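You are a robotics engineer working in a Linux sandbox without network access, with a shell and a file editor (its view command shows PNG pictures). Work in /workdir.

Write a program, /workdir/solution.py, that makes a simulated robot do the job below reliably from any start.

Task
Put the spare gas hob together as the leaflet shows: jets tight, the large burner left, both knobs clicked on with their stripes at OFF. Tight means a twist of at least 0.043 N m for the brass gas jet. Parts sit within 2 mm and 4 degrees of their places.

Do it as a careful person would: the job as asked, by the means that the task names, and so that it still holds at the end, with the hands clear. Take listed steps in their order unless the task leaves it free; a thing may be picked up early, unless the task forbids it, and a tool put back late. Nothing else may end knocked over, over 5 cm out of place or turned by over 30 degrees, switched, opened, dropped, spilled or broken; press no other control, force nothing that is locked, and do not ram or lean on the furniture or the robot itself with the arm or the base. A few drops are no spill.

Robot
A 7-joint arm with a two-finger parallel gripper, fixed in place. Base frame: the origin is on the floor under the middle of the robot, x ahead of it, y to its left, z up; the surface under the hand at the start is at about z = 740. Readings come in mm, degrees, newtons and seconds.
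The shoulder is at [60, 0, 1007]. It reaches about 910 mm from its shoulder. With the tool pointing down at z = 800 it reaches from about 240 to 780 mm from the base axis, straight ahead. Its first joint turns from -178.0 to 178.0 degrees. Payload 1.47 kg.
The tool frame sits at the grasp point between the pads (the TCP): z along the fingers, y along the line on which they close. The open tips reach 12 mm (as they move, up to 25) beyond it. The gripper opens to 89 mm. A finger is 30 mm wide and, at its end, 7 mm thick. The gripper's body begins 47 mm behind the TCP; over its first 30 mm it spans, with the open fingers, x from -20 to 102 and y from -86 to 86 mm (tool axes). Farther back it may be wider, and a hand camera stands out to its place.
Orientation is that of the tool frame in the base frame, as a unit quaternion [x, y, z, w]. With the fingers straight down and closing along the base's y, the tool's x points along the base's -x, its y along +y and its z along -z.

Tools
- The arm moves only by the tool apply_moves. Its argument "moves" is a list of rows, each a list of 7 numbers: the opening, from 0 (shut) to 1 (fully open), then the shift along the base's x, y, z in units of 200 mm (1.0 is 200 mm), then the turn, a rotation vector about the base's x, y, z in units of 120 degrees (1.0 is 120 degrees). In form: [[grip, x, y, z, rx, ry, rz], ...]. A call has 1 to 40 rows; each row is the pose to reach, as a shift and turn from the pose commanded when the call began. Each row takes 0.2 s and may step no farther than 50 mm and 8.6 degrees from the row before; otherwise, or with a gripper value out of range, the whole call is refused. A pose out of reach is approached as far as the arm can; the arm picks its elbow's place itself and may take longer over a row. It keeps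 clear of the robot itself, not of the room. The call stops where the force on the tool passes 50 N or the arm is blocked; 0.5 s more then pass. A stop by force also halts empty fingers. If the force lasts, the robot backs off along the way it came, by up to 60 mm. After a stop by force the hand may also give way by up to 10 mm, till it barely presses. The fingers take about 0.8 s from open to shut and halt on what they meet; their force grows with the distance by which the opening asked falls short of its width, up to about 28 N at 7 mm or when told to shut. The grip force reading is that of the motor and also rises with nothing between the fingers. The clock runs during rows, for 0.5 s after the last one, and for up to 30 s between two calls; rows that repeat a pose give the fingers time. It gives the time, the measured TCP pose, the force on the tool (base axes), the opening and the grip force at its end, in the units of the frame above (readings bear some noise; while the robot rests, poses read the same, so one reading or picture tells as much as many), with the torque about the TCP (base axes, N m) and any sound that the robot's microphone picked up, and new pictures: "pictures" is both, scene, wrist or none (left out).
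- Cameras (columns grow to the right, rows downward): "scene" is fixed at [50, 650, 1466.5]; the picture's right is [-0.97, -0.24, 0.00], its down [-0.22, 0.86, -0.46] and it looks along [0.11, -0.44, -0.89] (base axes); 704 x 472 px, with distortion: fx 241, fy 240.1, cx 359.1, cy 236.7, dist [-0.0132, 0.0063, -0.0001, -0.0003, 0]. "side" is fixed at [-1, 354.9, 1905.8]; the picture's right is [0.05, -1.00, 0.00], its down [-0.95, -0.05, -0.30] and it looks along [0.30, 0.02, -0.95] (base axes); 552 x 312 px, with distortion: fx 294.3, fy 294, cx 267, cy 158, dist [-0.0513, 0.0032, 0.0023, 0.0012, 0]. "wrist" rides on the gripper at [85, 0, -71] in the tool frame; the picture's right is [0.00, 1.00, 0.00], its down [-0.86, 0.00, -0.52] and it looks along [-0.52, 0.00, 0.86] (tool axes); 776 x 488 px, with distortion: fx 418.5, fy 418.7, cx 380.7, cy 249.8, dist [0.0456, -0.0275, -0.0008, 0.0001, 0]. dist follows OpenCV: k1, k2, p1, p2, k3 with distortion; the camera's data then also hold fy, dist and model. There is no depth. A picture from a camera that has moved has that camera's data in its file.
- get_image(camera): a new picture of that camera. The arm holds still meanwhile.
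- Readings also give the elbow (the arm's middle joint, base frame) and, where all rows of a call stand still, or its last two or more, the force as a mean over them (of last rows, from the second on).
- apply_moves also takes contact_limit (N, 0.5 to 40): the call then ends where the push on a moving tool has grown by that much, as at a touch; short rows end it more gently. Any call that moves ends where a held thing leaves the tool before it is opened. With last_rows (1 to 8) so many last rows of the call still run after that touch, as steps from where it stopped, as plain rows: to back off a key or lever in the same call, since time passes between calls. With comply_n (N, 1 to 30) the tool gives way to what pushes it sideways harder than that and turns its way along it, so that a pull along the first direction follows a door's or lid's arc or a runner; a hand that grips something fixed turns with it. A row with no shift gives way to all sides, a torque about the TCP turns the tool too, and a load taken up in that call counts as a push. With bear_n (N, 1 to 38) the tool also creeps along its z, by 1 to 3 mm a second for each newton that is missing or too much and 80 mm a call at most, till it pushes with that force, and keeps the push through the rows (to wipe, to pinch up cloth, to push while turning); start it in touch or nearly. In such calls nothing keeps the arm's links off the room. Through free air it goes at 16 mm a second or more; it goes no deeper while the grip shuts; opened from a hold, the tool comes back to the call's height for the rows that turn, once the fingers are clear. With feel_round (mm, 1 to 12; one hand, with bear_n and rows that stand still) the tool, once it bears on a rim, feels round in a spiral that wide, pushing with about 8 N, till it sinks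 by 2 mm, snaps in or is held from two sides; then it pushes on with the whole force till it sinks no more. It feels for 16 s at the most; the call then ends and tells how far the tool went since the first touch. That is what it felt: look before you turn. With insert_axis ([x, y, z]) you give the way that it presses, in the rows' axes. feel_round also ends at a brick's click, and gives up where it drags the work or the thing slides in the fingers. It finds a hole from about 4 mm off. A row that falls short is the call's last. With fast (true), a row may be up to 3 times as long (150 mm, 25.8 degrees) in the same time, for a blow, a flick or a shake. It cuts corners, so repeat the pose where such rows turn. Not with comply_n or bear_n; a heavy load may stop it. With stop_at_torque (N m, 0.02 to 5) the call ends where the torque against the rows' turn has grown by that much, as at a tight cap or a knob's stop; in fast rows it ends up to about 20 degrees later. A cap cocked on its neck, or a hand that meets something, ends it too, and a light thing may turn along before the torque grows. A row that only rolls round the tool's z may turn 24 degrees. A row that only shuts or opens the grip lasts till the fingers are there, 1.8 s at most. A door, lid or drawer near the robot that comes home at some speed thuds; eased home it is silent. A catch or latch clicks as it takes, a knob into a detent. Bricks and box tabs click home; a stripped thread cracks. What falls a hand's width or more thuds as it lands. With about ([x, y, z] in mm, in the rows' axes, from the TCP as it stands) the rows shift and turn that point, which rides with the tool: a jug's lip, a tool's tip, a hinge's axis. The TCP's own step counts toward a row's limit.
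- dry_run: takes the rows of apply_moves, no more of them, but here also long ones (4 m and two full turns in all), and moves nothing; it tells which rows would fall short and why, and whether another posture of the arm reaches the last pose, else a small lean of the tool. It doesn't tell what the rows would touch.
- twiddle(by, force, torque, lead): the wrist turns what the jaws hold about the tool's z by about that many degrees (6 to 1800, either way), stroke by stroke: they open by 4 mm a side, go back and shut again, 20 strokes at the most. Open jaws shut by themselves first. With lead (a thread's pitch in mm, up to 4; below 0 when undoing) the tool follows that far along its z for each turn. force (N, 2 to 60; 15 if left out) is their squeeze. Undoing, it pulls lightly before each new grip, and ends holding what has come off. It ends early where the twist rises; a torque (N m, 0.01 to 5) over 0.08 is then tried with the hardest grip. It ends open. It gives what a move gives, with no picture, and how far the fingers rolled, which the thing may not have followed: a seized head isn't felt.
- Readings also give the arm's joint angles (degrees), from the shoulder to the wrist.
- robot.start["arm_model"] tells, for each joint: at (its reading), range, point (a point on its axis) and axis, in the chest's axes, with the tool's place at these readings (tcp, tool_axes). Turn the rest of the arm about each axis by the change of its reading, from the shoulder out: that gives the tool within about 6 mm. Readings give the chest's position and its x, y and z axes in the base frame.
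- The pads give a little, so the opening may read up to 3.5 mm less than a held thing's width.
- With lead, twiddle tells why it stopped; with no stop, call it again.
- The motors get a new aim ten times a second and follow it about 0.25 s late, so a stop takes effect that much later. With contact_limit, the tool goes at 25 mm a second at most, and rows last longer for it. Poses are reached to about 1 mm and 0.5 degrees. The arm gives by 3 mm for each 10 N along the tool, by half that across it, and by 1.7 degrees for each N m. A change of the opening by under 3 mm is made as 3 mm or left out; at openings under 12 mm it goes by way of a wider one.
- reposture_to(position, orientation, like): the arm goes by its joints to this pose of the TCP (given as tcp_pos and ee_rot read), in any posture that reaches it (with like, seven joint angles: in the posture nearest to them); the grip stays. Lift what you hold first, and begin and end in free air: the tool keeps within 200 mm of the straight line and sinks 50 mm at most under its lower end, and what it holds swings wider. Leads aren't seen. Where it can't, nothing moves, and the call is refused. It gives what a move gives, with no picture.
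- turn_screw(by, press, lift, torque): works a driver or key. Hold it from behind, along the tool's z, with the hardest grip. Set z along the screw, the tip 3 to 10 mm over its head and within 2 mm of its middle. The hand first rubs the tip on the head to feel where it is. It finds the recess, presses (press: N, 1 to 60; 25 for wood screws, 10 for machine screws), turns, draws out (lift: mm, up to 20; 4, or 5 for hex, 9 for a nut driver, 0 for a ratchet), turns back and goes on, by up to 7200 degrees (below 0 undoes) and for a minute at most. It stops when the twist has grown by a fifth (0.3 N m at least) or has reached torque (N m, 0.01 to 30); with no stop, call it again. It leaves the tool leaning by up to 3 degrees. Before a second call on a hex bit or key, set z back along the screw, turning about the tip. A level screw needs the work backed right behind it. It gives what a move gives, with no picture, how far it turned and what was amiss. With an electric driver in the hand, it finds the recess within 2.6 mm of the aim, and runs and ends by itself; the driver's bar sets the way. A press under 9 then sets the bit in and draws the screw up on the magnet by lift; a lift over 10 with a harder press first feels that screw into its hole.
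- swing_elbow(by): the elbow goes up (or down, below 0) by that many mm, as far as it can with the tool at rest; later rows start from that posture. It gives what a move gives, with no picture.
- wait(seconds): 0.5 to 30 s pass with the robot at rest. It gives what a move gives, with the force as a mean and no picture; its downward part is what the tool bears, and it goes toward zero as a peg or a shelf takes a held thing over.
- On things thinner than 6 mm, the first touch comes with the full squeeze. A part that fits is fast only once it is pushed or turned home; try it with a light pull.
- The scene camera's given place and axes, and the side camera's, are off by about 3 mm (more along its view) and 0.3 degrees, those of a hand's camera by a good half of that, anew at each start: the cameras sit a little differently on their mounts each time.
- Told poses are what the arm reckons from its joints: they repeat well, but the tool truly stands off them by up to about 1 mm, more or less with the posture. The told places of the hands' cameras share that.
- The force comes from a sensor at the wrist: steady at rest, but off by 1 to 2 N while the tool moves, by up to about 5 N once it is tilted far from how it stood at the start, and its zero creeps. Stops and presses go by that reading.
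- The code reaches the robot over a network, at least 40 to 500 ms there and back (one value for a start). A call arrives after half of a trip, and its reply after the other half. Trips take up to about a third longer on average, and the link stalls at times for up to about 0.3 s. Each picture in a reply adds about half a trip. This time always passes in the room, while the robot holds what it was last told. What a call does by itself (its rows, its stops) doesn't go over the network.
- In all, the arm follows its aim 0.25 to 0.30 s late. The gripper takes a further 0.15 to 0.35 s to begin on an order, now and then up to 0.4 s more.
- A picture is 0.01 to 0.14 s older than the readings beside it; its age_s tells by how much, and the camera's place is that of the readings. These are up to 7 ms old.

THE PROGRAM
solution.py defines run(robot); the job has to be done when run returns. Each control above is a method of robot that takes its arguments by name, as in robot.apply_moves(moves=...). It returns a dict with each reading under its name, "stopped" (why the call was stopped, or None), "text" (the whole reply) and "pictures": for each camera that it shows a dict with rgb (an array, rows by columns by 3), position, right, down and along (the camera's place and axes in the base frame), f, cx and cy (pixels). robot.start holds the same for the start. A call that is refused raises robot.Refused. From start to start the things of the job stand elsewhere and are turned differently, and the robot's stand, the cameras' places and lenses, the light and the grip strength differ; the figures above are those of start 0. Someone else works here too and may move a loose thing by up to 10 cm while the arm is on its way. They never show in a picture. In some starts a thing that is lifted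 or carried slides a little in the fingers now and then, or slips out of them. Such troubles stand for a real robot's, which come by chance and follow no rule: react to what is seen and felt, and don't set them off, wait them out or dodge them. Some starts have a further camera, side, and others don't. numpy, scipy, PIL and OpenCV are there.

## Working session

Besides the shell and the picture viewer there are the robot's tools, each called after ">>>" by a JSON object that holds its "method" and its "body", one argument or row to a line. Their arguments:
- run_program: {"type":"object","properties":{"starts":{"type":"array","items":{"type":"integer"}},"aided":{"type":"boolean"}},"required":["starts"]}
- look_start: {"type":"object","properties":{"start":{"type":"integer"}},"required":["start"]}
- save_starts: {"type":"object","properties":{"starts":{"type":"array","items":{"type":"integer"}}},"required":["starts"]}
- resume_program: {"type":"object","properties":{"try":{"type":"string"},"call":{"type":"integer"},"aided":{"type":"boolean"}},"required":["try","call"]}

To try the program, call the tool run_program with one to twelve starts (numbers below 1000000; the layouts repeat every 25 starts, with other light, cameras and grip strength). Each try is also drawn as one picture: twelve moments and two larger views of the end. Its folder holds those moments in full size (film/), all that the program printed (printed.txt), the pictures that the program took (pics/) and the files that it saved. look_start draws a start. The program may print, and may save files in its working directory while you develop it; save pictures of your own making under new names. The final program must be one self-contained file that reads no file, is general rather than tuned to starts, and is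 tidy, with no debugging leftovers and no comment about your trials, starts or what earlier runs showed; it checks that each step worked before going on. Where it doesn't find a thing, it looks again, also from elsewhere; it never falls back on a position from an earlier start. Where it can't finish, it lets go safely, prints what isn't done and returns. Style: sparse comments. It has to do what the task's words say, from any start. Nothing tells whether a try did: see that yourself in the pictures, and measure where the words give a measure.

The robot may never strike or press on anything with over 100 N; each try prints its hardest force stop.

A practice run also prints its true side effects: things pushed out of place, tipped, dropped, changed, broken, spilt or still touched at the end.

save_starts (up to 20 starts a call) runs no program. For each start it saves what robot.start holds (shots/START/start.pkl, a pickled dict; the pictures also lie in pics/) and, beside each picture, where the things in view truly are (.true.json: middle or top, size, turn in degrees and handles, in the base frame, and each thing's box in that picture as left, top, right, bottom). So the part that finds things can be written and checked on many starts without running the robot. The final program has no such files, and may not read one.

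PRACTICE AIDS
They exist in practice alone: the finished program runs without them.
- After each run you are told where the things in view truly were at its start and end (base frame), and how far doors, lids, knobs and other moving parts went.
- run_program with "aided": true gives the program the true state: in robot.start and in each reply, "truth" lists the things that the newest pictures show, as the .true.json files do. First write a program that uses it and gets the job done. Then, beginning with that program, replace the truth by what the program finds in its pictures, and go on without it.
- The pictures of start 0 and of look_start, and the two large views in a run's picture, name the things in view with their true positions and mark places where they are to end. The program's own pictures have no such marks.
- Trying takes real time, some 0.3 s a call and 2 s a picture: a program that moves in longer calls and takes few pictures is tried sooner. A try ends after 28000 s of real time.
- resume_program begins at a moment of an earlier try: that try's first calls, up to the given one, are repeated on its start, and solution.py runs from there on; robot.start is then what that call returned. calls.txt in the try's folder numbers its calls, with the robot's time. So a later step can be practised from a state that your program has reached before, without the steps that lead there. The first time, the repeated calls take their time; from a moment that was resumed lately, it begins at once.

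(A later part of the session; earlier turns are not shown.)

```bash
cd /workdir && cat src/a_geom.py src/b_arm.py src/c_vision.py src/d_hob.py
```

```text
"""Puts the spare gas hob together as its leaflet shows. Units: mm, degrees, newtons."""
from collections import Counter, namedtuple
from itertools import combinations, product

import cv2
import numpy as np
from scipy.linalg import block_diag
from scipy.ndimage import median_filter
from scipy.optimize import least_squares
from scipy.spatial.transform import Rotation

TABLE, HOB_TOP = 740., 790.
SHOULDER = np.array([60., 0, 1007])
UP = np.array([0, 0, 1.])
FLAT = np.array([1., 1, 0])
CAMERA = np.array([85., 0, -71])
GAZE = np.array([-.518, 0, .8555])

# Hob frame: origin on its top midway between the studs, x to the right, y to the back.
BURNER_X, SPINDLE_Y = 88., -118.
HOB_BODY = (-178, 178, -151, 89)
WORDS = (((-88.7, -88.5, .7), 20), ((87.2, -88.5, .7), 20), ((-39.8, -117.9, .7), 36), ((134.5, -118.1, .7), 34.5))

Pose = namedtuple('Pose', 'p R')
Held = namedtuple('Held', 'part p R width')


class Trouble(Exception):
    """A step did not work and may be tried again."""


class OutOfReach(Trouble):
    """The hand cannot be brought to a place."""


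class GaveUp(Exception):
    """The job cannot go on."""


def vec(*v):
    return np.array(v, float)


def turn(v):
    return Rotation.from_rotvec(v, degrees=True).as_matrix()


def rotvec(R):
    return Rotation.from_matrix(R).as_rotvec(degrees=True)


def Rz(a):
    return turn([0, 0, a])


def wrap(a):
    return (a + 180) % 360 - 180


def norm(v):
    return np.linalg.norm(v, axis=-1)


def ramp(x, lo, hi):
    return np.clip((x - lo) / (hi - lo), 0, 1)


def along(a):
    return Rz(a)[:, 0]


def bearing(v):
    return np.degrees(np.arctan2(v[1], v[0]))


def azimuth(p):
    return bearing(p - SHOULDER)


def at_height(p, z):
    return vec(p[0], p[1], z)


def tool(heading, pitch=0.):
    """Hand with its camera side toward heading, the fingers swung that way by pitch."""
    return Rz(heading) @ turn([0, -pitch, 0]) @ np.diag([1., -1, -1])


def heading_of(R):
    return bearing(-R[:, 1]) - 90


def pitch_of(R):
    return np.degrees(np.arctan2(R[2, 0], -R[2, 2]))


def tip(width):
    """How far the finger tips reach beyond the TCP."""
    return np.interp(width, [0, 13, 25, 36, 53, 71, 89], [24.1, 24.9, 24.9, 24.3, 22.2, 18.4, 12])


def slack(p, R):
    """How much farther the arm could stretch at this pose."""
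    d = p - R[:, 2] * 246.8 - SHOULDER
    a = d @ R[:, 2]
    return 648 - np.hypot(a, norm(d - a * R[:, 2]) - 76)


def in_span(p, R, most=445):
    """p, or the nearest place toward or away from the robot where the arm is neither stretched nor folded up."""
    way = along(azimuth(p)) * (1 if slack(p, R) >= most else -1)
    return next((p + way * d for d in range(0, 200, 2) if 3 < slack(p + way * d, R) < most), p)


def wrist_allows(p, heading, pitch):
    """A hand that lies low has to point across the arm, or the wrist would stretch straight."""
    return (pitch - 20 if pitch > 40 else -145) < wrap(heading - azimuth(p)) < 145


def within_reach(pose, spare=6):
    twist = wrap(heading_of(pose.R) - azimuth(pose.p))
    return spare < slack(*pose) < 440 and abs(twist) < 160


class Arm:
    """Keeps the pose last commanded, since the rows of each call count from it."""

    def __init__(self, robot):
        self.robot = robot
        self.opening, self.wary = robot.start['width'], False
        self.adopt(robot.start)

    @property
    def measured(self):
        return Pose(np.array(self.reply['tcp_pos']), Rotation.from_quat(self.reply['ee_rot']).as_matrix())

    @property
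    def width(self):
        return self.reply['width']

    def adopt(self, reply):
        self.reply = reply
        self.p, self.R = self.measured
        self.readings = 1

    def send(self, poses, **options):
        """Runs the rows; True if they ended at the touch or twist that was asked for."""
        rows = [[min(self.opening / 89, 1.), *map(float, (p - self.p) / 200), *map(float, rotvec(R @ self.R.T) / 120)]
                for p, R in poses]
        start, reply = self.p, self.robot.apply_moves(moves=rows, **options)
        self.reply, (self.p, self.R) = reply, poses[-1]
        way, why = self.p - start, reply['stopped'] or ''
        touched = 'as much as was asked' in why
        if touched and 'contact_limit' in options:
            self.p = start + way * ((self.measured.p - start) @ way) / (way @ way)
        elif why or 'bear_n' in options or 'out of reach' in reply['text']:
            self.adopt(reply)
        elif norm(way) > 1:
            self.readings += 1
            share, now = max(.2, 1 / self.readings), self.measured
            self.p, self.R = self.p + share * (now.p - self.p), turn(share * rotvec(now.R @ self.R.T)) @ self.R
        if why and not touched and not ('feel_round' in options and self.width > 1):
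            raise Trouble(why)
        return touched

    def go(self, p, R=None, step=45., **options):
        """Straight to p; the hand turns the way that keeps the wrist within its range."""
        R = self.R if R is None else R
        start, first, last = self.p, heading_of(self.R), heading_of(R)
        swing = wrap(azimuth(p) - azimuth(start)) + wrap(last - azimuth(p)) - wrap(first - azimuth(start))
        lean = Rz(-first) @ self.R
        tilt = rotvec(Rz(-last) @ R @ lean.T)
        count = int(max(1, np.ceil(norm(p - start) / step), np.ceil(norm(swing * UP + tilt) / 8)))
        poses = [Pose(start + t * (p - start), Rz(first + t * swing) @ turn(t * tilt) @ lean)
                 for t in np.arange(1, count + 1) / count]
        if norm(swing * UP + tilt) > 15:
            places = [start] + [in_span(*pose, most=410) for pose in poses[:-1]] + [p]
            poses = [Pose(q, pose.R) for pose, a, b in zip(poses, places, places[1:])
                     for q in np.linspace(a, b, int(norm(b - a) / 47) + 2)[1:]]
        size = 18 if abs(swing) > 100 else 40
        for i in range(0, len(poses), size):
            if i and (norm(poses[i].p - self.p) > 49 or norm(rotvec(poses[i].R @ self.R.T)) > 8.55):
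                raise OutOfReach('the arm cannot follow the way')
            if self.send(poses[i:i + size], **options):
                return True
        return False

    def lower(self, z, limit=2.5, step=1.5):
        return self.go(at_height(self.p, z), step=step, contact_limit=limit)

    def descend(self, p, R=None):
        """Down through what should be free air; by feel while things may lie in the way."""
        if not self.wary or self.p[2] - p[2] < 2:
            self.go(p, R)
        elif self.go(p, R, step=5, contact_limit=8):
            raise Trouble('the hand met something on its way down')

    def rise(self, z):
        for height in (min(z, self.p[2] + 40), z):
            if height > self.p[2] + 1:
                self.go(in_span(at_height(self.p, height), self.R))

    def grip(self, opening):
        self.opening = opening
        self.send([Pose(self.p, self.R)])

    def travel(self, pose, height, empty=False):
        """Up to height, across and down. With an empty hand, a bad posture of the arm is put right on the way."""
        self.rise(height)
        over, high = [in_span(at_height(pose.p, max(z, pose.p[2])), pose.R) for z in (height, height + 60)]
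        try:
            self.go(over, pose.R)
        except OutOfReach:
            if not empty:
                raise
        joints = self.reply['joint angles']
        if empty and (abs(joints[2]) > 50 or joints[5] < -15 or norm(self.p - over) > 15):
            self.rise(height + 60)
            twist = wrap(heading_of(pose.R) - azimuth(high))
            self.reposture(high, pose.R, [azimuth(high), joints[1], 0, joints[3], 0, abs(joints[5]), -twist])
        elif abs(joints[2]) > 25:
            self.adopt(self.robot.swing_elbow(by=250))
        if norm(self.p - pose.p) > 1.2:
            self.descend(*pose)

    def reposture(self, p, R, like):
        try:
            self.adopt(self.robot.reposture_to(position=p.tolist(),
                                               orientation=Rotation.from_matrix(R).as_quat().tolist(),
                                               like=[float(angle) for angle in like]))
        except self.robot.Refused:
            self.go(p, R)

    def unfold(self, direction):
        """Elbow up and camera outward, well above everything."""
        self.reposture(SHOULDER + along(direction) * 400, tool(direction), [direction, 0, 0, 115, 0, 65, 0])


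class View:
    """A picture with its camera. hand, width: the tool's pose and opening; fix, gains: the camera's corrections."""

    def __init__(self, picture, hand=None, width=89., fix=np.zeros(6), gains=1.):
        self.data, self.hand = picture, hand
        self.rgb = blur(np.asarray(picture['rgb']) * gains, .6)
        self.free = np.ones(self.rgb.shape[:2], np.float32)
        self.mount(fix)
        for side in (-1, 1) if hand else ():
            corners = [(x, side * (width / 2 + y), tip(width) - back) for x in (-15.5, 15.5)
                       for y, back in ((-.5, -.5), (8, -.5), (-.5, 65), (20, 42), (36, 65))]
            pixels = self.project(np.array(corners) @ hand.R.T + hand.p)
            cv2.fillConvexPoly(self.free, cv2.convexHull(pixels.round().astype(np.int32)), 0)

    def mount(self, fix):
        R = self.hand.R if self.hand else np.eye(3)
        self.eye = np.array(self.data['position']) + R @ fix[:3]
        self.axes = np.array([self.data[k] for k in ('right', 'down', 'along')]) @ turn(R @ fix[3:]).T

    def project(self, points):
        c, q = self.data, (np.asarray(points) - self.eye) @ self.axes.T
        depth = np.maximum(q[..., 2], 1e-3)
        x, y = q[..., 0] / depth, q[..., 1] / depth
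        k1, k2, p1, p2, k3 = c.get('dist', np.zeros(5))
        r = x * x + y * y
        s = np.minimum(r, 1.3 * (c['cx'] ** 2 + c['cy'] ** 2) / c['f'] ** 2)
        g = 1 + k1 * s + k2 * s * s + k3 * s ** 3
        u = c['cx'] + c['f'] * (x * g + 2 * p1 * x * y + p2 * (s + 2 * x * x))
        v = c['cy'] + c.get('fy', c['f']) * (y * g + p1 * (s + 2 * y * y) + 2 * p2 * x * y)
        return np.clip(np.stack([u, v], -1), -3000, 3000)

    def sample(self, pixels):
        """Colours at a grid of pixels, and which of them are in plain sight."""
        u = pixels.astype(np.float32)
        return (cv2.remap(self.rgb, u, None, cv2.INTER_LINEAR, borderMode=cv2.BORDER_REPLICATE),
                cv2.remap(self.free, u, None, cv2.INTER_LINEAR) > .99)

    def plan(self, centre, half, res, R=np.eye(3)):
        """The plane through centre as seen from straight above: colours, sight and points."""
        nx, ny = np.round(np.broadcast_to(half, 2) / res).astype(int)
        x, y = np.meshgrid(np.arange(-nx, nx + 1) * res, np.arange(-ny, ny + 1) * res)
        points = centre + x[..., None] * R[:, 0] + y[..., None] * R[:, 1]
        return *self.sample(self.project(points)), points


def materials(rgb):
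    c = np.log(rgb + 6)
    warm, yellow, light = c[..., 0] - c[..., 1], c[..., 1] - c[..., 2], rgb.mean(-1)
    grey = ramp(warm, .34, .18) * ramp(yellow, .36, .22)
    return dict(red=ramp(warm - yellow, .12, .3) * ramp(warm, .12, .26), brass=ramp(yellow, .36, .56), grey=grey,
                gold=ramp(yellow, .5, .65), crown=np.maximum(ramp(yellow, .25, .45), ramp(light, 190, 230)),
                steel=grey * ramp(light, 35, 70), black=grey * ramp(light, 85, 50), dull=grey * ramp(light, 150, 110),
                pale=np.maximum(ramp(yellow, .25, .45), grey * ramp(light, 90, 130)))


def blur(image, sigma):
    return cv2.GaussianBlur(np.float32(image), (0, 0), sigma)


def convolve(image, kernel):
    return cv2.filter2D(np.float32(image), -1, np.float32(kernel), borderType=cv2.BORDER_CONSTANT)


def polar(radius):
    x, y = np.meshgrid(*[np.arange(-int(radius) - 2, int(radius) + 3.)] * 2)
    return np.hypot(x, y), np.arctan2(y, x)


def band_mean(image, seen, r0, r1):
    r = polar(r1)[0]
    band = (r >= r0) & (r <= r1)
    return convolve(image * seen, band) / np.maximum(convolve(seen, band), .6 * band.sum())


def circle_support(rgb, seen, radius):
    """For each point, how much of a circle round it runs along edges."""
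    c = blur(np.log(rgb + 15), .8)
    gy, gx = np.gradient(c, axis=(0, 1))
    xx, yy, xy = (gx * gx).sum(-1), (gy * gy).sum(-1), (gx * gy).sum(-1)
    weight = seen / (xx + yy + .06 ** 2)
    r, a = polar(radius + 1)
    ring = ramp(abs(r - radius), 1.3, .3)
    total = convolve((xx - yy) * weight, ring * np.cos(2 * a)) + convolve(2 * xy * weight, ring * np.sin(2 * a))
    return np.maximum(total, 0) / np.maximum(convolve(seen, ring), .75 * ring.sum())


def peaks(score, gap, floor):
    top = (score == cv2.dilate(score, np.ones((gap, gap)))) & (score > floor)
    return sorted(zip(*np.nonzero(top)), key=lambda i: -score[i])


def box(shape, res, yaw, x0, x1, y0, y1):
    """Mask of a box in a frame turned by yaw, on a kernel of this half size."""
    x, y = np.meshgrid(*[np.arange(-shape, shape + 1) * res] * 2)
    c, s = along(yaw)[:2]
    u, v = c * x + s * y, c * y - s * x
    return (u >= x0) & (u <= x1) & (v >= y0) & (v <= y1)


def guess_hob(views):
    """The pale slab on the red table that faces the robot."""
    res, best = 6., (.3, None)
    x0, x1, y0, y1 = HOB_BODY
    maps = []
    for view in views:
        rgb, seen, points = view.plan(vec(550, 0, HOB_TOP), (600, 950), res)
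        m = materials(rgb)
        maps.append((m['steel'] * seen, m['red'] * seen, seen))
    pale, red, seen = np.sum(maps, 0)
    pale, red = pale / np.maximum(seen, 1), red / np.maximum(seen, 1)
    away = points - SHOULDER
    facing, distance = bearing(away.T).T - 90, norm(away[..., :2])
    for yaw in range(-165, -14, 3):
        inside = box(48, res, yaw, x0, x1, y0, y1)
        round_it = box(48, res, yaw, x0 - 40, x1 + 40, y0 - 40, y1 + 15) & ~inside
        score = convolve(pale - red, inside / inside.sum()) * ramp(convolve(red, round_it / round_it.sum()), 0, 1) ** .5
        score *= (abs(wrap(facing - yaw)) < 35) & (distance > 400) & (distance < 850)
        i = np.unravel_index(score.argmax(), score.shape)
        if score[i] > best[0]:
            best = score[i], Pose(points[i], Rz(yaw))
    return best[1]


def ink(rgb, res):
    """How much darker than the enamel round it each point is, and that enamel's brightness."""
    light = blur(rgb.mean(-1), .2 / res + .3)
    enamel = cv2.morphologyEx(light, cv2.MORPH_CLOSE, np.ones((int(4.4 / res) | 1,) * 2))
    return 1 - light / (enamel + 1), enamel


def search_words(view, hob):
    """The hob's pose from its four printed words, when it is known only roughly."""
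    res, best = 1., (2.2, None)
    rgb, seen, points = view.plan(hob.p + hob.R @ vec(0, -50, .7), (290, 200), res, hob.R)
    dark, enamel = ink(rgb, res)
    pale = cv2.erode(materials(blur(rgb, 2))['steel'] * seen, np.ones((9, 9)))
    marks = np.minimum(dark, .3) * pale
    found = {}
    for length in {w for _, w in WORDS}:
        word = box(26, res, 0, 2 - length / 2, length / 2 - 2, -3, 3)
        margin = (box(26, res, 0, -length / 2 - 6, length / 2 + 6, -11, 11)
                  & ~box(26, res, 0, -length / 2 - 1, length / 2 + 1, -6, 6))
        found[length] = np.clip(convolve(marks, word / word.sum() - 2 * margin / margin.sum()) / .14, 0, 1)
    for yaw in np.arange(-20, 20.1, 1.):
        score = 0
        for place, length in WORDS:
            shift = np.c_[np.eye(2), -(Rz(yaw) @ place)[:2] / res]
            score = score + cv2.warpAffine(found[length], shift, found[length].shape[::-1])
        score = blur(score, 1)
        i = np.unravel_index(score.argmax(), score.shape)
        if score[i] > best[0]:
            best = score[i], Pose(at_height(points[i], HOB_TOP), hob.R @ Rz(yaw))
    return best[1]


def read_words(view, hob):
    """(view, place on the hob, pixel) for each word that is wholly in sight near its place."""
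    sightings = []
    for place, length in WORDS:
        middle = hob.p + hob.R @ place
        for margin, floor in ((8, .1), (3, .03)):
            rgb, seen, points = view.plan(middle, (length / 2 + margin, 3.5 + margin), .2, hob.R)
            dark, enamel = ink(rgb, .2)
            weight = np.maximum(dark - floor, 0) * cv2.erode(np.uint8(enamel > .55 * enamel.max()), np.ones((15, 15)))
            if weight.max() < .2 - floor:
                break
            middle = (points * weight[..., None]).sum((0, 1)) / weight.sum()
        else:
            spread = np.sqrt(np.average(((points - middle) @ hob.R)[..., :2] ** 2, (0, 1), weight))
            whole = abs(spread[0] / length - .283) < .025 and 1.7 < spread[1] < 2.6
            if whole and seen.all() and enamel.min() > .55 * enamel.max():
                sightings.append((view, vec(*place), view.project(middle)))
    return sightings


def white_balance(views, hob):
    """Gains that give the hob's enamel its proper ivory colour."""
    patches = [view.plan(hob.p + hob.R @ vec(20, -100, 0), 15, 1., hob.R) for view in views]
    gains = vec(182, 178, 162) / np.median(np.vstack([rgb[seen] for rgb, seen, _ in patches]), 0)
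    return np.clip(gains / gains.mean(), .85, 1.15)


def fit_hob(sightings, hob, fix=None):
    """The hob's pose that explains the sightings; with fix, the camera's mounting error too."""
    def moved(x):
        return Pose(hob.p + vec(x[0], x[1], 0), hob.R @ Rz(x[2]))

    def misses(x):
        pose, out = moved(x), []
        for view, place, pixel in sightings:
            if fix is not None:
                view.mount(x[3:])
            point = pose.p + pose.R @ place
            out.append((view.project(point) - pixel) * norm(point - view.eye) / view.data['f'])
        return np.array(out)

    def cost(x):
        off = misses(x).ravel()
        return np.r_[off / (1 + (off / .6) ** 2) ** .25, x[2] * .02, x[3:6] * .1, x[6:]]

    x = least_squares(cost, np.r_[0, 0, 0, fix if fix is not None else []]).x
    return moved(x), x[3:], norm(misses(x))
```

```bash
cd /workdir && cat src/e_parts.py src/e_search.py
```

```text
# An outline is a table of edge points: place, direction (with the outside on its right), how far the wall drops
# from that edge where it looks the same as the top, and +1 or -1 where outside is the brighter or darker side.
def circle(radius, z, drop=0., sign=0.):
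    angles = np.linspace(0, 360, int(16 + 1.5 * radius), endpoint=False)
    return np.array([[*along(a) * radius + UP * z, *along(a + 90), drop, sign] for a in angles])


def line(start, end, drop=0., sign=0.):
    length = norm(end - start)
    return np.array([[*p, *(end - start) / length, drop, sign] for p in np.linspace(start, end, 2 + int(length / 3))])


def edge(start, end, z, drop=0., sign=0.):
    return line(vec(*start, z), vec(*end, z), drop, sign)


def four_ways(*outlines):
    rows = np.vstack(outlines)
    return np.vstack([np.c_[rows[:, :3] @ Rz(a).T, rows[:, 3:6] @ Rz(a).T, rows[:, 6:]] for a in (0, 90, 180, 270)])


class Solid:
    """A union of washers (r0, r1, z0, z1) and blocks (x0, x1, y0, y1, z0, z1)."""

    def __init__(self, *pieces):
        self.washers = [piece for piece in pieces if len(piece) == 4]
        self.blocks = [piece for piece in pieces if len(piece) == 6]
        rims = {(r, z) for piece in self.washers for r in piece[:2] for z in piece[2:] if r}
        corners = [(vec(*a), vec(*b)) for block in self.blocks
                   for a, b in combinations(product(*np.reshape(block, (3, 2))), 2)]
        self.edges = np.vstack([circle(*rim) for rim in sorted(rims)]
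                               + [line(a, b) for a, b in corners if sum(a != b) == 1])

    def depth(self, q):
        """How deep points lie in it; below 0 outside."""
        x, y, z = np.moveaxis(q, -1, 0).copy()
        r = np.hypot(x, y)
        walls = [[r - r0 if r0 else r1 - r, r1 - r, z - z0, z1 - z] for r0, r1, z0, z1 in self.washers]
        walls += [[x - x0, x1 - x, y - y0, y1 - y, z - z0, z1 - z] for x0, x1, y0, y1, z0, z1 in self.blocks]
        return np.max([np.min(gaps, 0) for gaps in walls], 0)

    def outline(self, pose, eye, most=700):
        """The edges and the contours of the round walls that are seen from eye."""
        eye = (eye - pose.p) @ pose.R
        sides = [along(bearing(eye) + swing) for swing in (-90, 90) if norm(eye[:2]) > .3 * abs(eye[2])]
        rows = np.vstack([self.edges] + [line(side * r + UP * z0, side * r + UP * z1)
                                         for _, r, z0, z1 in self.washers for side in sides])
        rows = rows[::1 + len(rows) // most]
        sight = (eye - rows[:, :3]) / norm(eye - rows[:, :3])[:, None]
        rays = rows[:, None, :3] + sight[:, None] * np.arange(1, 50, 1.5)[:, None]
        return rows[self.depth(rays).max(1) < .2]


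# seat: height of the fitted part's foot over the hob; width: what the fingers hold;
# circles and bands (material, radii): how it looks in the plane at height `face`.
Part = namedtuple('Part', 'name height seat width face circles bands outline solid material')


def crown(name, radius):
    return Part(name, 18, 18, 2 * radius, 18, (radius, 13.3),
                (('crown', 15, radius - 2), ('-crown', radius + 3, radius + 7)),
                np.vstack([circle(radius, 18), circle(13.3, 18)]),
                Solid((13.3, 18, 0, 8), (8, radius, 8, 12), (13.3, radius, 12, 18)), 'pale')


def cap(name, radius):
    return Part(name, 15, 30, 2 * radius, 13, (radius,), (('grey', 0, radius - 3),), circle(radius, 13.5, 7, 1),
                Solid((0, 12.5, 0, 6), (0, radius, 6, 14.5)), 'dull')


def beam(a, b, near, far, half, z0, z1):
    """A block that lies from near to far along the axis (a, b)."""
    return (*sorted((a * near - b * half, a * far + b * half)),
            *sorted((b * near - a * half, b * far + a * half)), z0, z1)


JET = Part('jet', 18, 0, 14, 7, (), (('brass', 0, 6), ('-brass', 13, 17), ('-brass', 17, 21)),
           np.vstack([circle(5.2, 18), circle(7, 15.5)]), Solid((0, 7, 0, 18)), 'brass')
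TUBE = Part('mixing tube', 26, 0, 26, 26, (13, 7.75), (('steel', 9, 12), ('-gold', 15, 19)),
            np.vstack([circle(13, 26), circle(7.75, 26, 0, 1)]), Solid((7.75, 13, 0, 26)), 'steel')
RING = Part('drip ring', 15, 0, 3, 2, (13.75,), (('steel', 17, 38),),
            np.vstack([circle(56, 15, 0, -1), circle(13.75, 2)]), Solid((13.75, 53, 0, 2), (53, 56, 0, 15)), 'steel')
CROWNS = LARGE_CROWN, SMALL_CROWN = crown('large crown', 29), crown('small crown', 21)
CAPS = LARGE_CAP, SMALL_CAP = cap('large cap', 30), cap('small cap', 22)
SUPPORT = Part('pan support', 56, 0, 8, 7, (), (), four_ways(
    edge((75, -70), (75, -22), 10, 10, 1), edge((75, 22), (75, 70), 10, 10, 1),
    edge((67, 55), (67, 22), 10, 10, 1), edge((67, -22), (67, -55), 10, 10, 1),
    edge((36, -4), (52, -4), 55.5, 9, 1), edge((52, 4), (36, 4), 55.5, 9, 1), edge((34.5, 2), (34.5, -2), 55.5, 9, 1)),
    Solid(*[beam(*axis, *size) for axis in ((1, 0), (-1, 0), (0, 1), (0, -1))
            for size in ((67, 75, 75, 0, 10), (67, 75, 4, 10, 56), (34.5, 75, 4, 46, 56))]), 'black')
KNOB = Part('knob', 27, 2, 12, 27, (), (), np.vstack([
    circle(17.7, 11, 7, 1), edge((3.5, -1.5), (14.5, -1.5), 27, 0, -1), edge((14.5, 1.5), (3.5, 1.5), 27, 0, -1),
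    edge((4.5, -1.5), (13.5, -1.5), 27, 0, -1), edge((13.5, 1.5), (4.5, 1.5), 27, 0, -1),
    edge((2.5, .6), (2.5, -.6), 27, 0, -1), edge((15.5, -.6), (15.5, .6), 27, 0, -1)]),
    Solid((3.3, 17.7, 0, 11), (-17, 17, -6, 6, 11, 27)), 'black')
KNOB_FROM_AFAR = KNOB._replace(face=14, bands=(('dull', 0, 15), ('-dull', 24, 29)))


def blob(part):
    """The part as a mere patch of its colour on the table."""
    radius = part.width / 2
    return part._replace(face=13, circles=(), bands=((part.material, 0, radius - 3), ('red', radius + 12, radius + 17)))


def round_score(part, rgb, seen, m):
    score = np.min([circle_support(rgb, seen, r) for r in part.circles], 0) if part.circles else 1.
    for material, r0, r1 in part.bands:
        score = score * band_mean(1 - m[material[1:]] if material[0] == '-' else m[material], seen, r0, r1)
    return score


def masked_mean(image, seen, mask, least=.6):
    return convolve(image * seen, mask) / np.maximum(convolve(seen, mask), least * mask.sum())


def knob_score(rgb, seen, m, yaw):
    light = rgb.mean(-1)
    stripe = convolve(light * m['grey'] * seen, box(17, 1., yaw, 4, 14, -1.01, 1.01) / 22)
    bar = [box(17, 1., yaw, *b) for b in ((2, 14, 3, 5), (2, 14, -5, -3), (-14, 0, -4, 4))]
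    beside = np.max([convolve(light + 200 * (m['red'] + 1 - seen), b / b.sum()) for b in bar], 0)
    return ramp((stripe - beside) / (stripe + beside + 20), 0, .7)


def support_score(rgb, seen, m, yaw):
    def square(half):
        return box(62, 2., yaw, -half, half, -half, half)
    bars = masked_mean(m['black'], seen, square(74) & ~square(68))
    gaps = [1 - masked_mean(m['black'], seen, mask) for mask in (square(86) & ~square(80), square(61) & ~square(50))]
    return bars * gaps[0] * gaps[1]


def spot(view, part, centre, half):
    """Likely poses, as (score, pose), of a part that stands at centre's height within half of it."""
    res = 2. if part is SUPPORT else 1.
    rgb, seen, points = view.plan(centre + UP * part.face, half, res)
    m = materials(rgb)
    if part is KNOB or part is SUPPORT:
        yaws, rate = (np.arange(0, 360, 12), knob_score) if part is KNOB else (np.arange(0, 90, 4), support_score)
        scores = np.array([rate(rgb, seen, m, yaw) for yaw in yaws])
        score, yaw = scores.max(0), yaws[scores.argmax(0)]
    else:
        score = round_score(part, rgb, seen, m)
        yaw = np.zeros(score.shape)
    if centre[2] < HOB_TOP - 20:
        score = score * ramp(band_mean(m['red'], seen, 0, 70), .03, .15)
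    score = blur(score, .5)
    return [(score[i], Pose(points[i] - UP * part.face, Rz(yaw[i]))) for i in peaks(score, 25, .25)[:6]]


def edges_near(view, outline, pose, span):
    """Looks across each point of the outline for the nearest edge.

    Returns the points that have one, its pixels, the direction across it in mm per pixel, and how many were in sight.
    """
    faces_us = ((view.eye - pose.p) @ pose.R - outline[:, :3]) * np.cross(outline[:, 3:6], UP)
    local = outline[:, :3] - np.outer(outline[:, 6] * (faces_us.sum(1) > 0), UP)
    points = pose.p + local @ pose.R.T
    pixels = view.project(points)
    tangent = view.project(points + outline[:, 3:6] @ pose.R.T * .5) - pixels
    across = np.c_[-tangent[:, 1], tangent[:, 0]] / (norm(tangent)[:, None] + 1e-9)
    scale = view.data['f'] / norm(points - view.eye)[:, None]
    offsets = np.arange(-span - .4, span + .41, .1)
    rgb, seen = view.sample(pixels[:, None] + (across * scale)[:, None] * offsets[:, None])
    level = np.sqrt(rgb + 10)
    change, offsets = level[:, 8:] - level[:, :-8], offsets[4:-4]
    strength = norm(change) * (change.sum(-1) * outline[:, 7:] >= 0)
    best = (strength * np.exp(-.5 * (offsets / span) ** 2)).argmax(1)
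    seen = seen.all(1)
    sharp = seen & (strength[np.arange(len(best)), best] > .55) & (abs(offsets[best]) < span - .05)
    return local[sharp], (pixels + across * scale * offsets[best, None])[sharp], (across / scale)[sharp], seen.sum()


def fit_outline(views, outline, pose, give, spans=(3., 1.5, 1.)):
    """Moves pose till the outline (or that of a solid) lies on the pictures' edges.

    give: rows of (shift, turn) by which it may well be off. Returns the pose and the share of points that fit.
    """
    def moved(x):
        step = x @ give
        return Pose(pose.p + step[:3], turn(step[3:]) @ pose.R)

    def misses(x):
        p, R = moved(x)
        return np.concatenate([((view.project(p + local @ R.T) - goal) * across).sum(1)
                               for view, (local, goal, across, _) in zip(views, found)])

    x = np.zeros(len(give))
    for span in spans:
        outlines = [outline.outline(moved(x), view.eye) if isinstance(outline, Solid) else outline for view in views]
        found = [edges_near(view, rows, moved(x), span) for view, rows in zip(views, outlines)]
        if sum(len(edges[0]) for edges in found) < 10:
            return pose, 0.
        x = least_squares(lambda x: np.r_[misses(x), .3 * x], x, loss='cauchy', f_scale=span / 4).x
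    return moved(x), (abs(misses(x)) < .6).sum() / max(sum(edges[3] for edges in found), .55 * sum(map(len, outlines)))


def on_level(part):
    """How a part that stands on a level surface may be off."""
    return np.diag([5., 5, 0, 0, 0, 8])[[0, 1, 5] if part is KNOB or part is SUPPORT else [0, 1]]


def wrong_side_up(view, part, pose):
    """Whether a part thought to be at pose shows its underside: a tube's chamfer, a crown's grey, a cap's boss."""
    def rings(radii, z):
        a, r = np.meshgrid(np.radians(np.arange(0, 360, 5)), radii)
        return view.sample(view.project(pose.p + np.dstack([r * np.cos(a), r * np.sin(a), 0 * r + z]) @ pose.R.T))[0]

    if part is TUBE:
        inner, face = np.log(rings((8.8, 10.7), 26).mean(-1) + 1)
        return np.median(abs(inner - face)) > .14
    if part in CROWNS:
        return np.percentile(materials(rings(np.arange(15, part.width / 2 - 2), 18))['brass'], 80) < .1
    if part not in CAPS:
        return False
    radii = np.arange(6, 19, .25)
    light = np.sqrt(rings(radii, 20).mean(-1) + 10)
    light = cv2.GaussianBlur(np.tile(light, 3), (0, 0), 3, sigmaY=1)[:, 72:144]
    bend, off = abs(light[6:] + light[:-6] - 2 * light[3:-3]), abs(radii[3:-3] - 12.5)
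    return np.median(bend[off < 2.5].max(0)) > 2 * np.median(bend[off > 3]) + .1


def brass_middle(view, p):
    for _ in range(3):
        rgb, seen, points = view.plan(p, 15, .25)
        yellow = np.log((rgb[..., 1] + 6) / (rgb[..., 2] + 6))
        off = norm(points - p)
        level = max(.7 * np.percentile(yellow[off < 13], 92), .3)
        weight = ramp(yellow, level - .08, level + .08) * (off < 14) * seen
        if weight.sum() < 800 or not seen[off < 13].all():
            return None
        p = (points * weight[..., None]).sum((0, 1)) / weight.sum()
    return p


def standing_jet(view, foot):
    """Pose of a jet that shows its pierced nozzle or its bore to the camera, else None."""
    pose, share = fit_outline([view], JET.outline, Pose(foot, np.eye(3)), on_level(JET), (1.5, 1., .7))
    rgb, _, points = view.plan(pose.p + UP * 18, 5, .2)
    light, r = rgb.mean(-1), norm(points - pose.p - UP * 18)
    light = light / np.median(light[(r > 3.6) & (r < 4.8)])
    if np.percentile(light[r < 2.3], 80) < .5:
        return Pose(pose.p + UP * 18, turn([180, 0, 0]))
    if share > .55 and light[r < 1].min() < .64 < light[(r > 2) & (r < 4.4)].min():
        return pose
    return None


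def lying_jet(view, middle):
    """Pose of a jet on its side, from its streaks, its groove and the ribs at its bore end, else None."""
    def light(points):
        return np.log(view.sample(view.project(points))[0].mean(-1) + 30)

    points = view.plan(middle + UP * 5, 7, .2)[2]
    gy, gx = np.gradient(blur(light(points), 1)[..., None], axis=(0, 1))
    yaws = np.radians(np.arange(0, 180, 2))
    streaks = abs(gy * np.cos(yaws) - gx * np.sin(yaws)) - abs(gx * np.cos(yaws) + gy * np.sin(yaws))
    R = Rz(2. * streaks[norm(points - middle - UP * 5) < 6.5].mean(0).argmax())
    x, a = np.meshgrid(np.arange(-50, 51) * .2, np.radians(np.arange(-60, 60.1, 1.5)))
    skin = light(middle + np.dstack([x, 7 * np.sin(a), 7 * np.cos(a)]) @ R.T)
    dip = np.median(cv2.morphologyEx(skin, cv2.MORPH_CLOSE, np.ones((1, 15))) - skin, 0)
    groove = 32 + dip[32:69].argmax()
    ribs = abs(skin - median_filter(skin, (7, 1))).mean(0) + 1e-5
    lead = np.log(ribs[groove + 8:groove + 28].sum() / ribs[groove - 27:groove - 7].sum())
    if abs(lead) < .25 or dip[groove] < .12:
        return None
    bore_way = R[:, 0] * np.sign(lead)
    return Pose(middle + R[:, 0] * x[0, groove] + bore_way * 8.3, Rz(bearing(bore_way)) @ turn([0, -90, 0]))


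def measure(view, part, pose):
    """The exact pose of a part that was spotted in a close picture, or None if it is no such part."""
    if part is JET:
        middle = brass_middle(view, pose.p + UP * 7)
        if middle is None:
            return None
        sight = (view.eye - middle) / (view.eye[2] - middle[2])
        return standing_jet(view, at_height(middle + sight * 6, pose.p[2])) or lying_jet(view, middle)
    pose, share = fit_outline([view], part.outline, pose, on_level(part))
    return pose if share > (.45 if part is SUPPORT else .7) and not wrong_side_up(view, part, pose) else None


GRAIN = .7


def attitudes(part):
    """Turns about 13 degrees apart that a fallen part may have."""
    for tilt in np.arange(0, {TUBE.name: 91, RING.name: 53, SUPPORT.name: 40}.get(part.name, 181), 180 / 14):
        spins = (range(0, 90, 6) if part is SUPPORT
                 else range(0, 180, 30) if part is KNOB and abs(tilt - 90) > 60 else (0,))
        for way, spin in product(np.linspace(0, 360, 1 + int(27 * np.sin(np.radians(tilt))), endpoint=False), spins):
            yield Rz(way) @ turn([tilt, 0, 0]) @ Rz(spin)


def to_plan(points, eye, centre, half):
    flat = eye[:2] + (points[..., :2] - eye[:2]) * (eye[2] - centre[2]) / (eye[2] - points[..., 2:])
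    return np.clip(np.rint((flat - centre[:2] + half) / GRAIN), 0, 2 * round(half / GRAIN)).astype(int)


def edge_maps(view, centre, half, material, known):
    """Plans of the edges that run beside the material in each of eight directions, but for those of known parts."""
    rgb, seen, _ = view.plan(centre, half, GRAIN)
    gy, gx = np.gradient(np.sqrt(blur(rgb, .5) + 10), axis=(0, 1))
    slopes = np.array([norm(gy * np.cos(a) - gx * np.sin(a)) for a in np.arange(8) * np.pi / 8])
    wanted = cv2.dilate(materials(rgb)[material], np.ones((7, 7)))
    for part, pose in known:
        points = pose.p + part.solid.outline(pose, view.eye)[:, :3] @ pose.R.T
        for pixel in to_plan(points, view.eye, centre, half):
            cv2.circle(wanted, pixel.tolist(), 2, 0, -1)
    edges = np.float32(ramp(slopes - 1.5 * np.roll(slopes, 4, 0), .08, .4) * wanted)
    return np.float32([np.where(seen, blur(cv2.dilate(way, np.ones((5, 5))), 1.5), .25) for way in edges])


def rough_poses(views, part, centre, half, levels, known):
    """Tries the part in every attitude at every place within half of centre. Returns (score, pose), best first.

    levels: pairs of a height that it may rest on and a test of the places where it may do so.
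    """
    span = half + 30 + 1.3 * norm(part.solid.edges[:, :2]).max()
    maps = [edge_maps(view, centre, span, part.material, known) for view in views]
    diagonal = (centre + np.arange(-half, half + 1, 3.)[:, None]) * FLAT
    places = np.dstack(np.meshgrid(diagonal[:, 0], diagonal[:, 1], 0))
    layers = [(z, mask) for z, test in levels for mask in [test(places)] if mask.any()]
    found = []
    for R in attitudes(part):
        heights = vec(*[z for z, _ in layers]) - (part.solid.edges[:, :3] @ R[2]).min()
        score = np.float32([mask - 1. for _, mask in layers]) * 100
        for view, edges in zip(views, maps):
            outline = part.solid.outline(Pose(centre, R), view.eye, 150)
            outline = outline[np.linspace(0, len(outline) - 1, 36).astype(int)]
            offsets, tangents, sight = outline[:, :3] @ R.T, outline[:, 3:6] @ R.T, view.eye - centre
            ways = np.rint(bearing((tangents - tangents[:, 2:] * sight / sight[2]).T) / 22.5).astype(int) % 8
            for layer, z in zip(score, heights):
                for way, pixels in zip(ways, to_plan(diagonal + UP * z + offsets[:, None], view.eye, centre, span)):
                    layer += edges[way].take(pixels[:, 1], 0).take(pixels[:, 0], 1)
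        for _ in range(2):
            k, i, j = np.unravel_index(score.argmax(), score.shape)
            found.append((score[k, i, j], Pose(at_height(places[i, j], heights[k]), R)))
            score[:, max(i - 6, 0):i + 7, max(j - 6, 0):j + 7] = 0
    return sorted(found, key=lambda f: -f[0])


def middle_of(part, pose):
    return pose.p + pose.R[:, 2] * part.height / 2


def points_of(part, pose):
    return pose.p + part.solid.edges[:, :3] @ pose.R.T


def turned_over(pose, height):
    """The pose of a part that is turned over about a level at this height above its foot."""
    return Pose(pose.p + pose.R[:, 2] * 2 * height, pose.R @ turn([180, 0, 0]))


def filled(view, part, pose):
    """How much of the part's silhouette is of its colour."""
    middle = middle_of(part, pose)
    rgb, seen = view.sample(view.project(middle + .75 * (points_of(part, pose) - middle))[None])
    return np.maximum(materials(rgb)[part.material], ~seen).mean()


def fallen_poses(views, part, centre, half, levels, known):
    """Poses in any attitude that fit pictures from several sides, as (share of edges that fit, pose), best first."""
    found, tried = [], []
    for _, pose in rough_poses(views, part, centre, half, levels, known):
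        if len(tried) < 20 and all(norm(middle_of(part, pose) - middle_of(part, other)) > 9
                                   or pose.R[:, 2] @ other.R[:, 2] < .93 for other in tried):
            tried.append(pose)
            give = block_diag(np.eye(3) * 4, pose.R.T * 8)[:6 if part.solid.blocks else 5]
            spans = np.arange(7. if part in (RING, SUPPORT) else 4., 0, -1)
            pose, share = fit_outline(views, part.solid, pose, give, spans)
            if part in (TUBE, *CROWNS, *CAPS) and abs(pose.R[2, 2]) > (.85 if part is TUBE else .5):
                band = 10.25 if part in CAPS else 13
                pose = pose if pose.R[2, 2] > 0 else turned_over(pose, band)
                if np.mean([wrong_side_up(view, part, pose) for view in views]) > .5:
                    pose = turned_over(pose, band)
                pose, share = fit_outline(views, part.solid, pose, give)
            if part in (KNOB, *CAPS):
                share *= ramp(np.mean([filled(view, part, pose) for view in views]), 0, .8)
            found.append((share, pose))
    return sorted(found, key=lambda f: -f[0])
```

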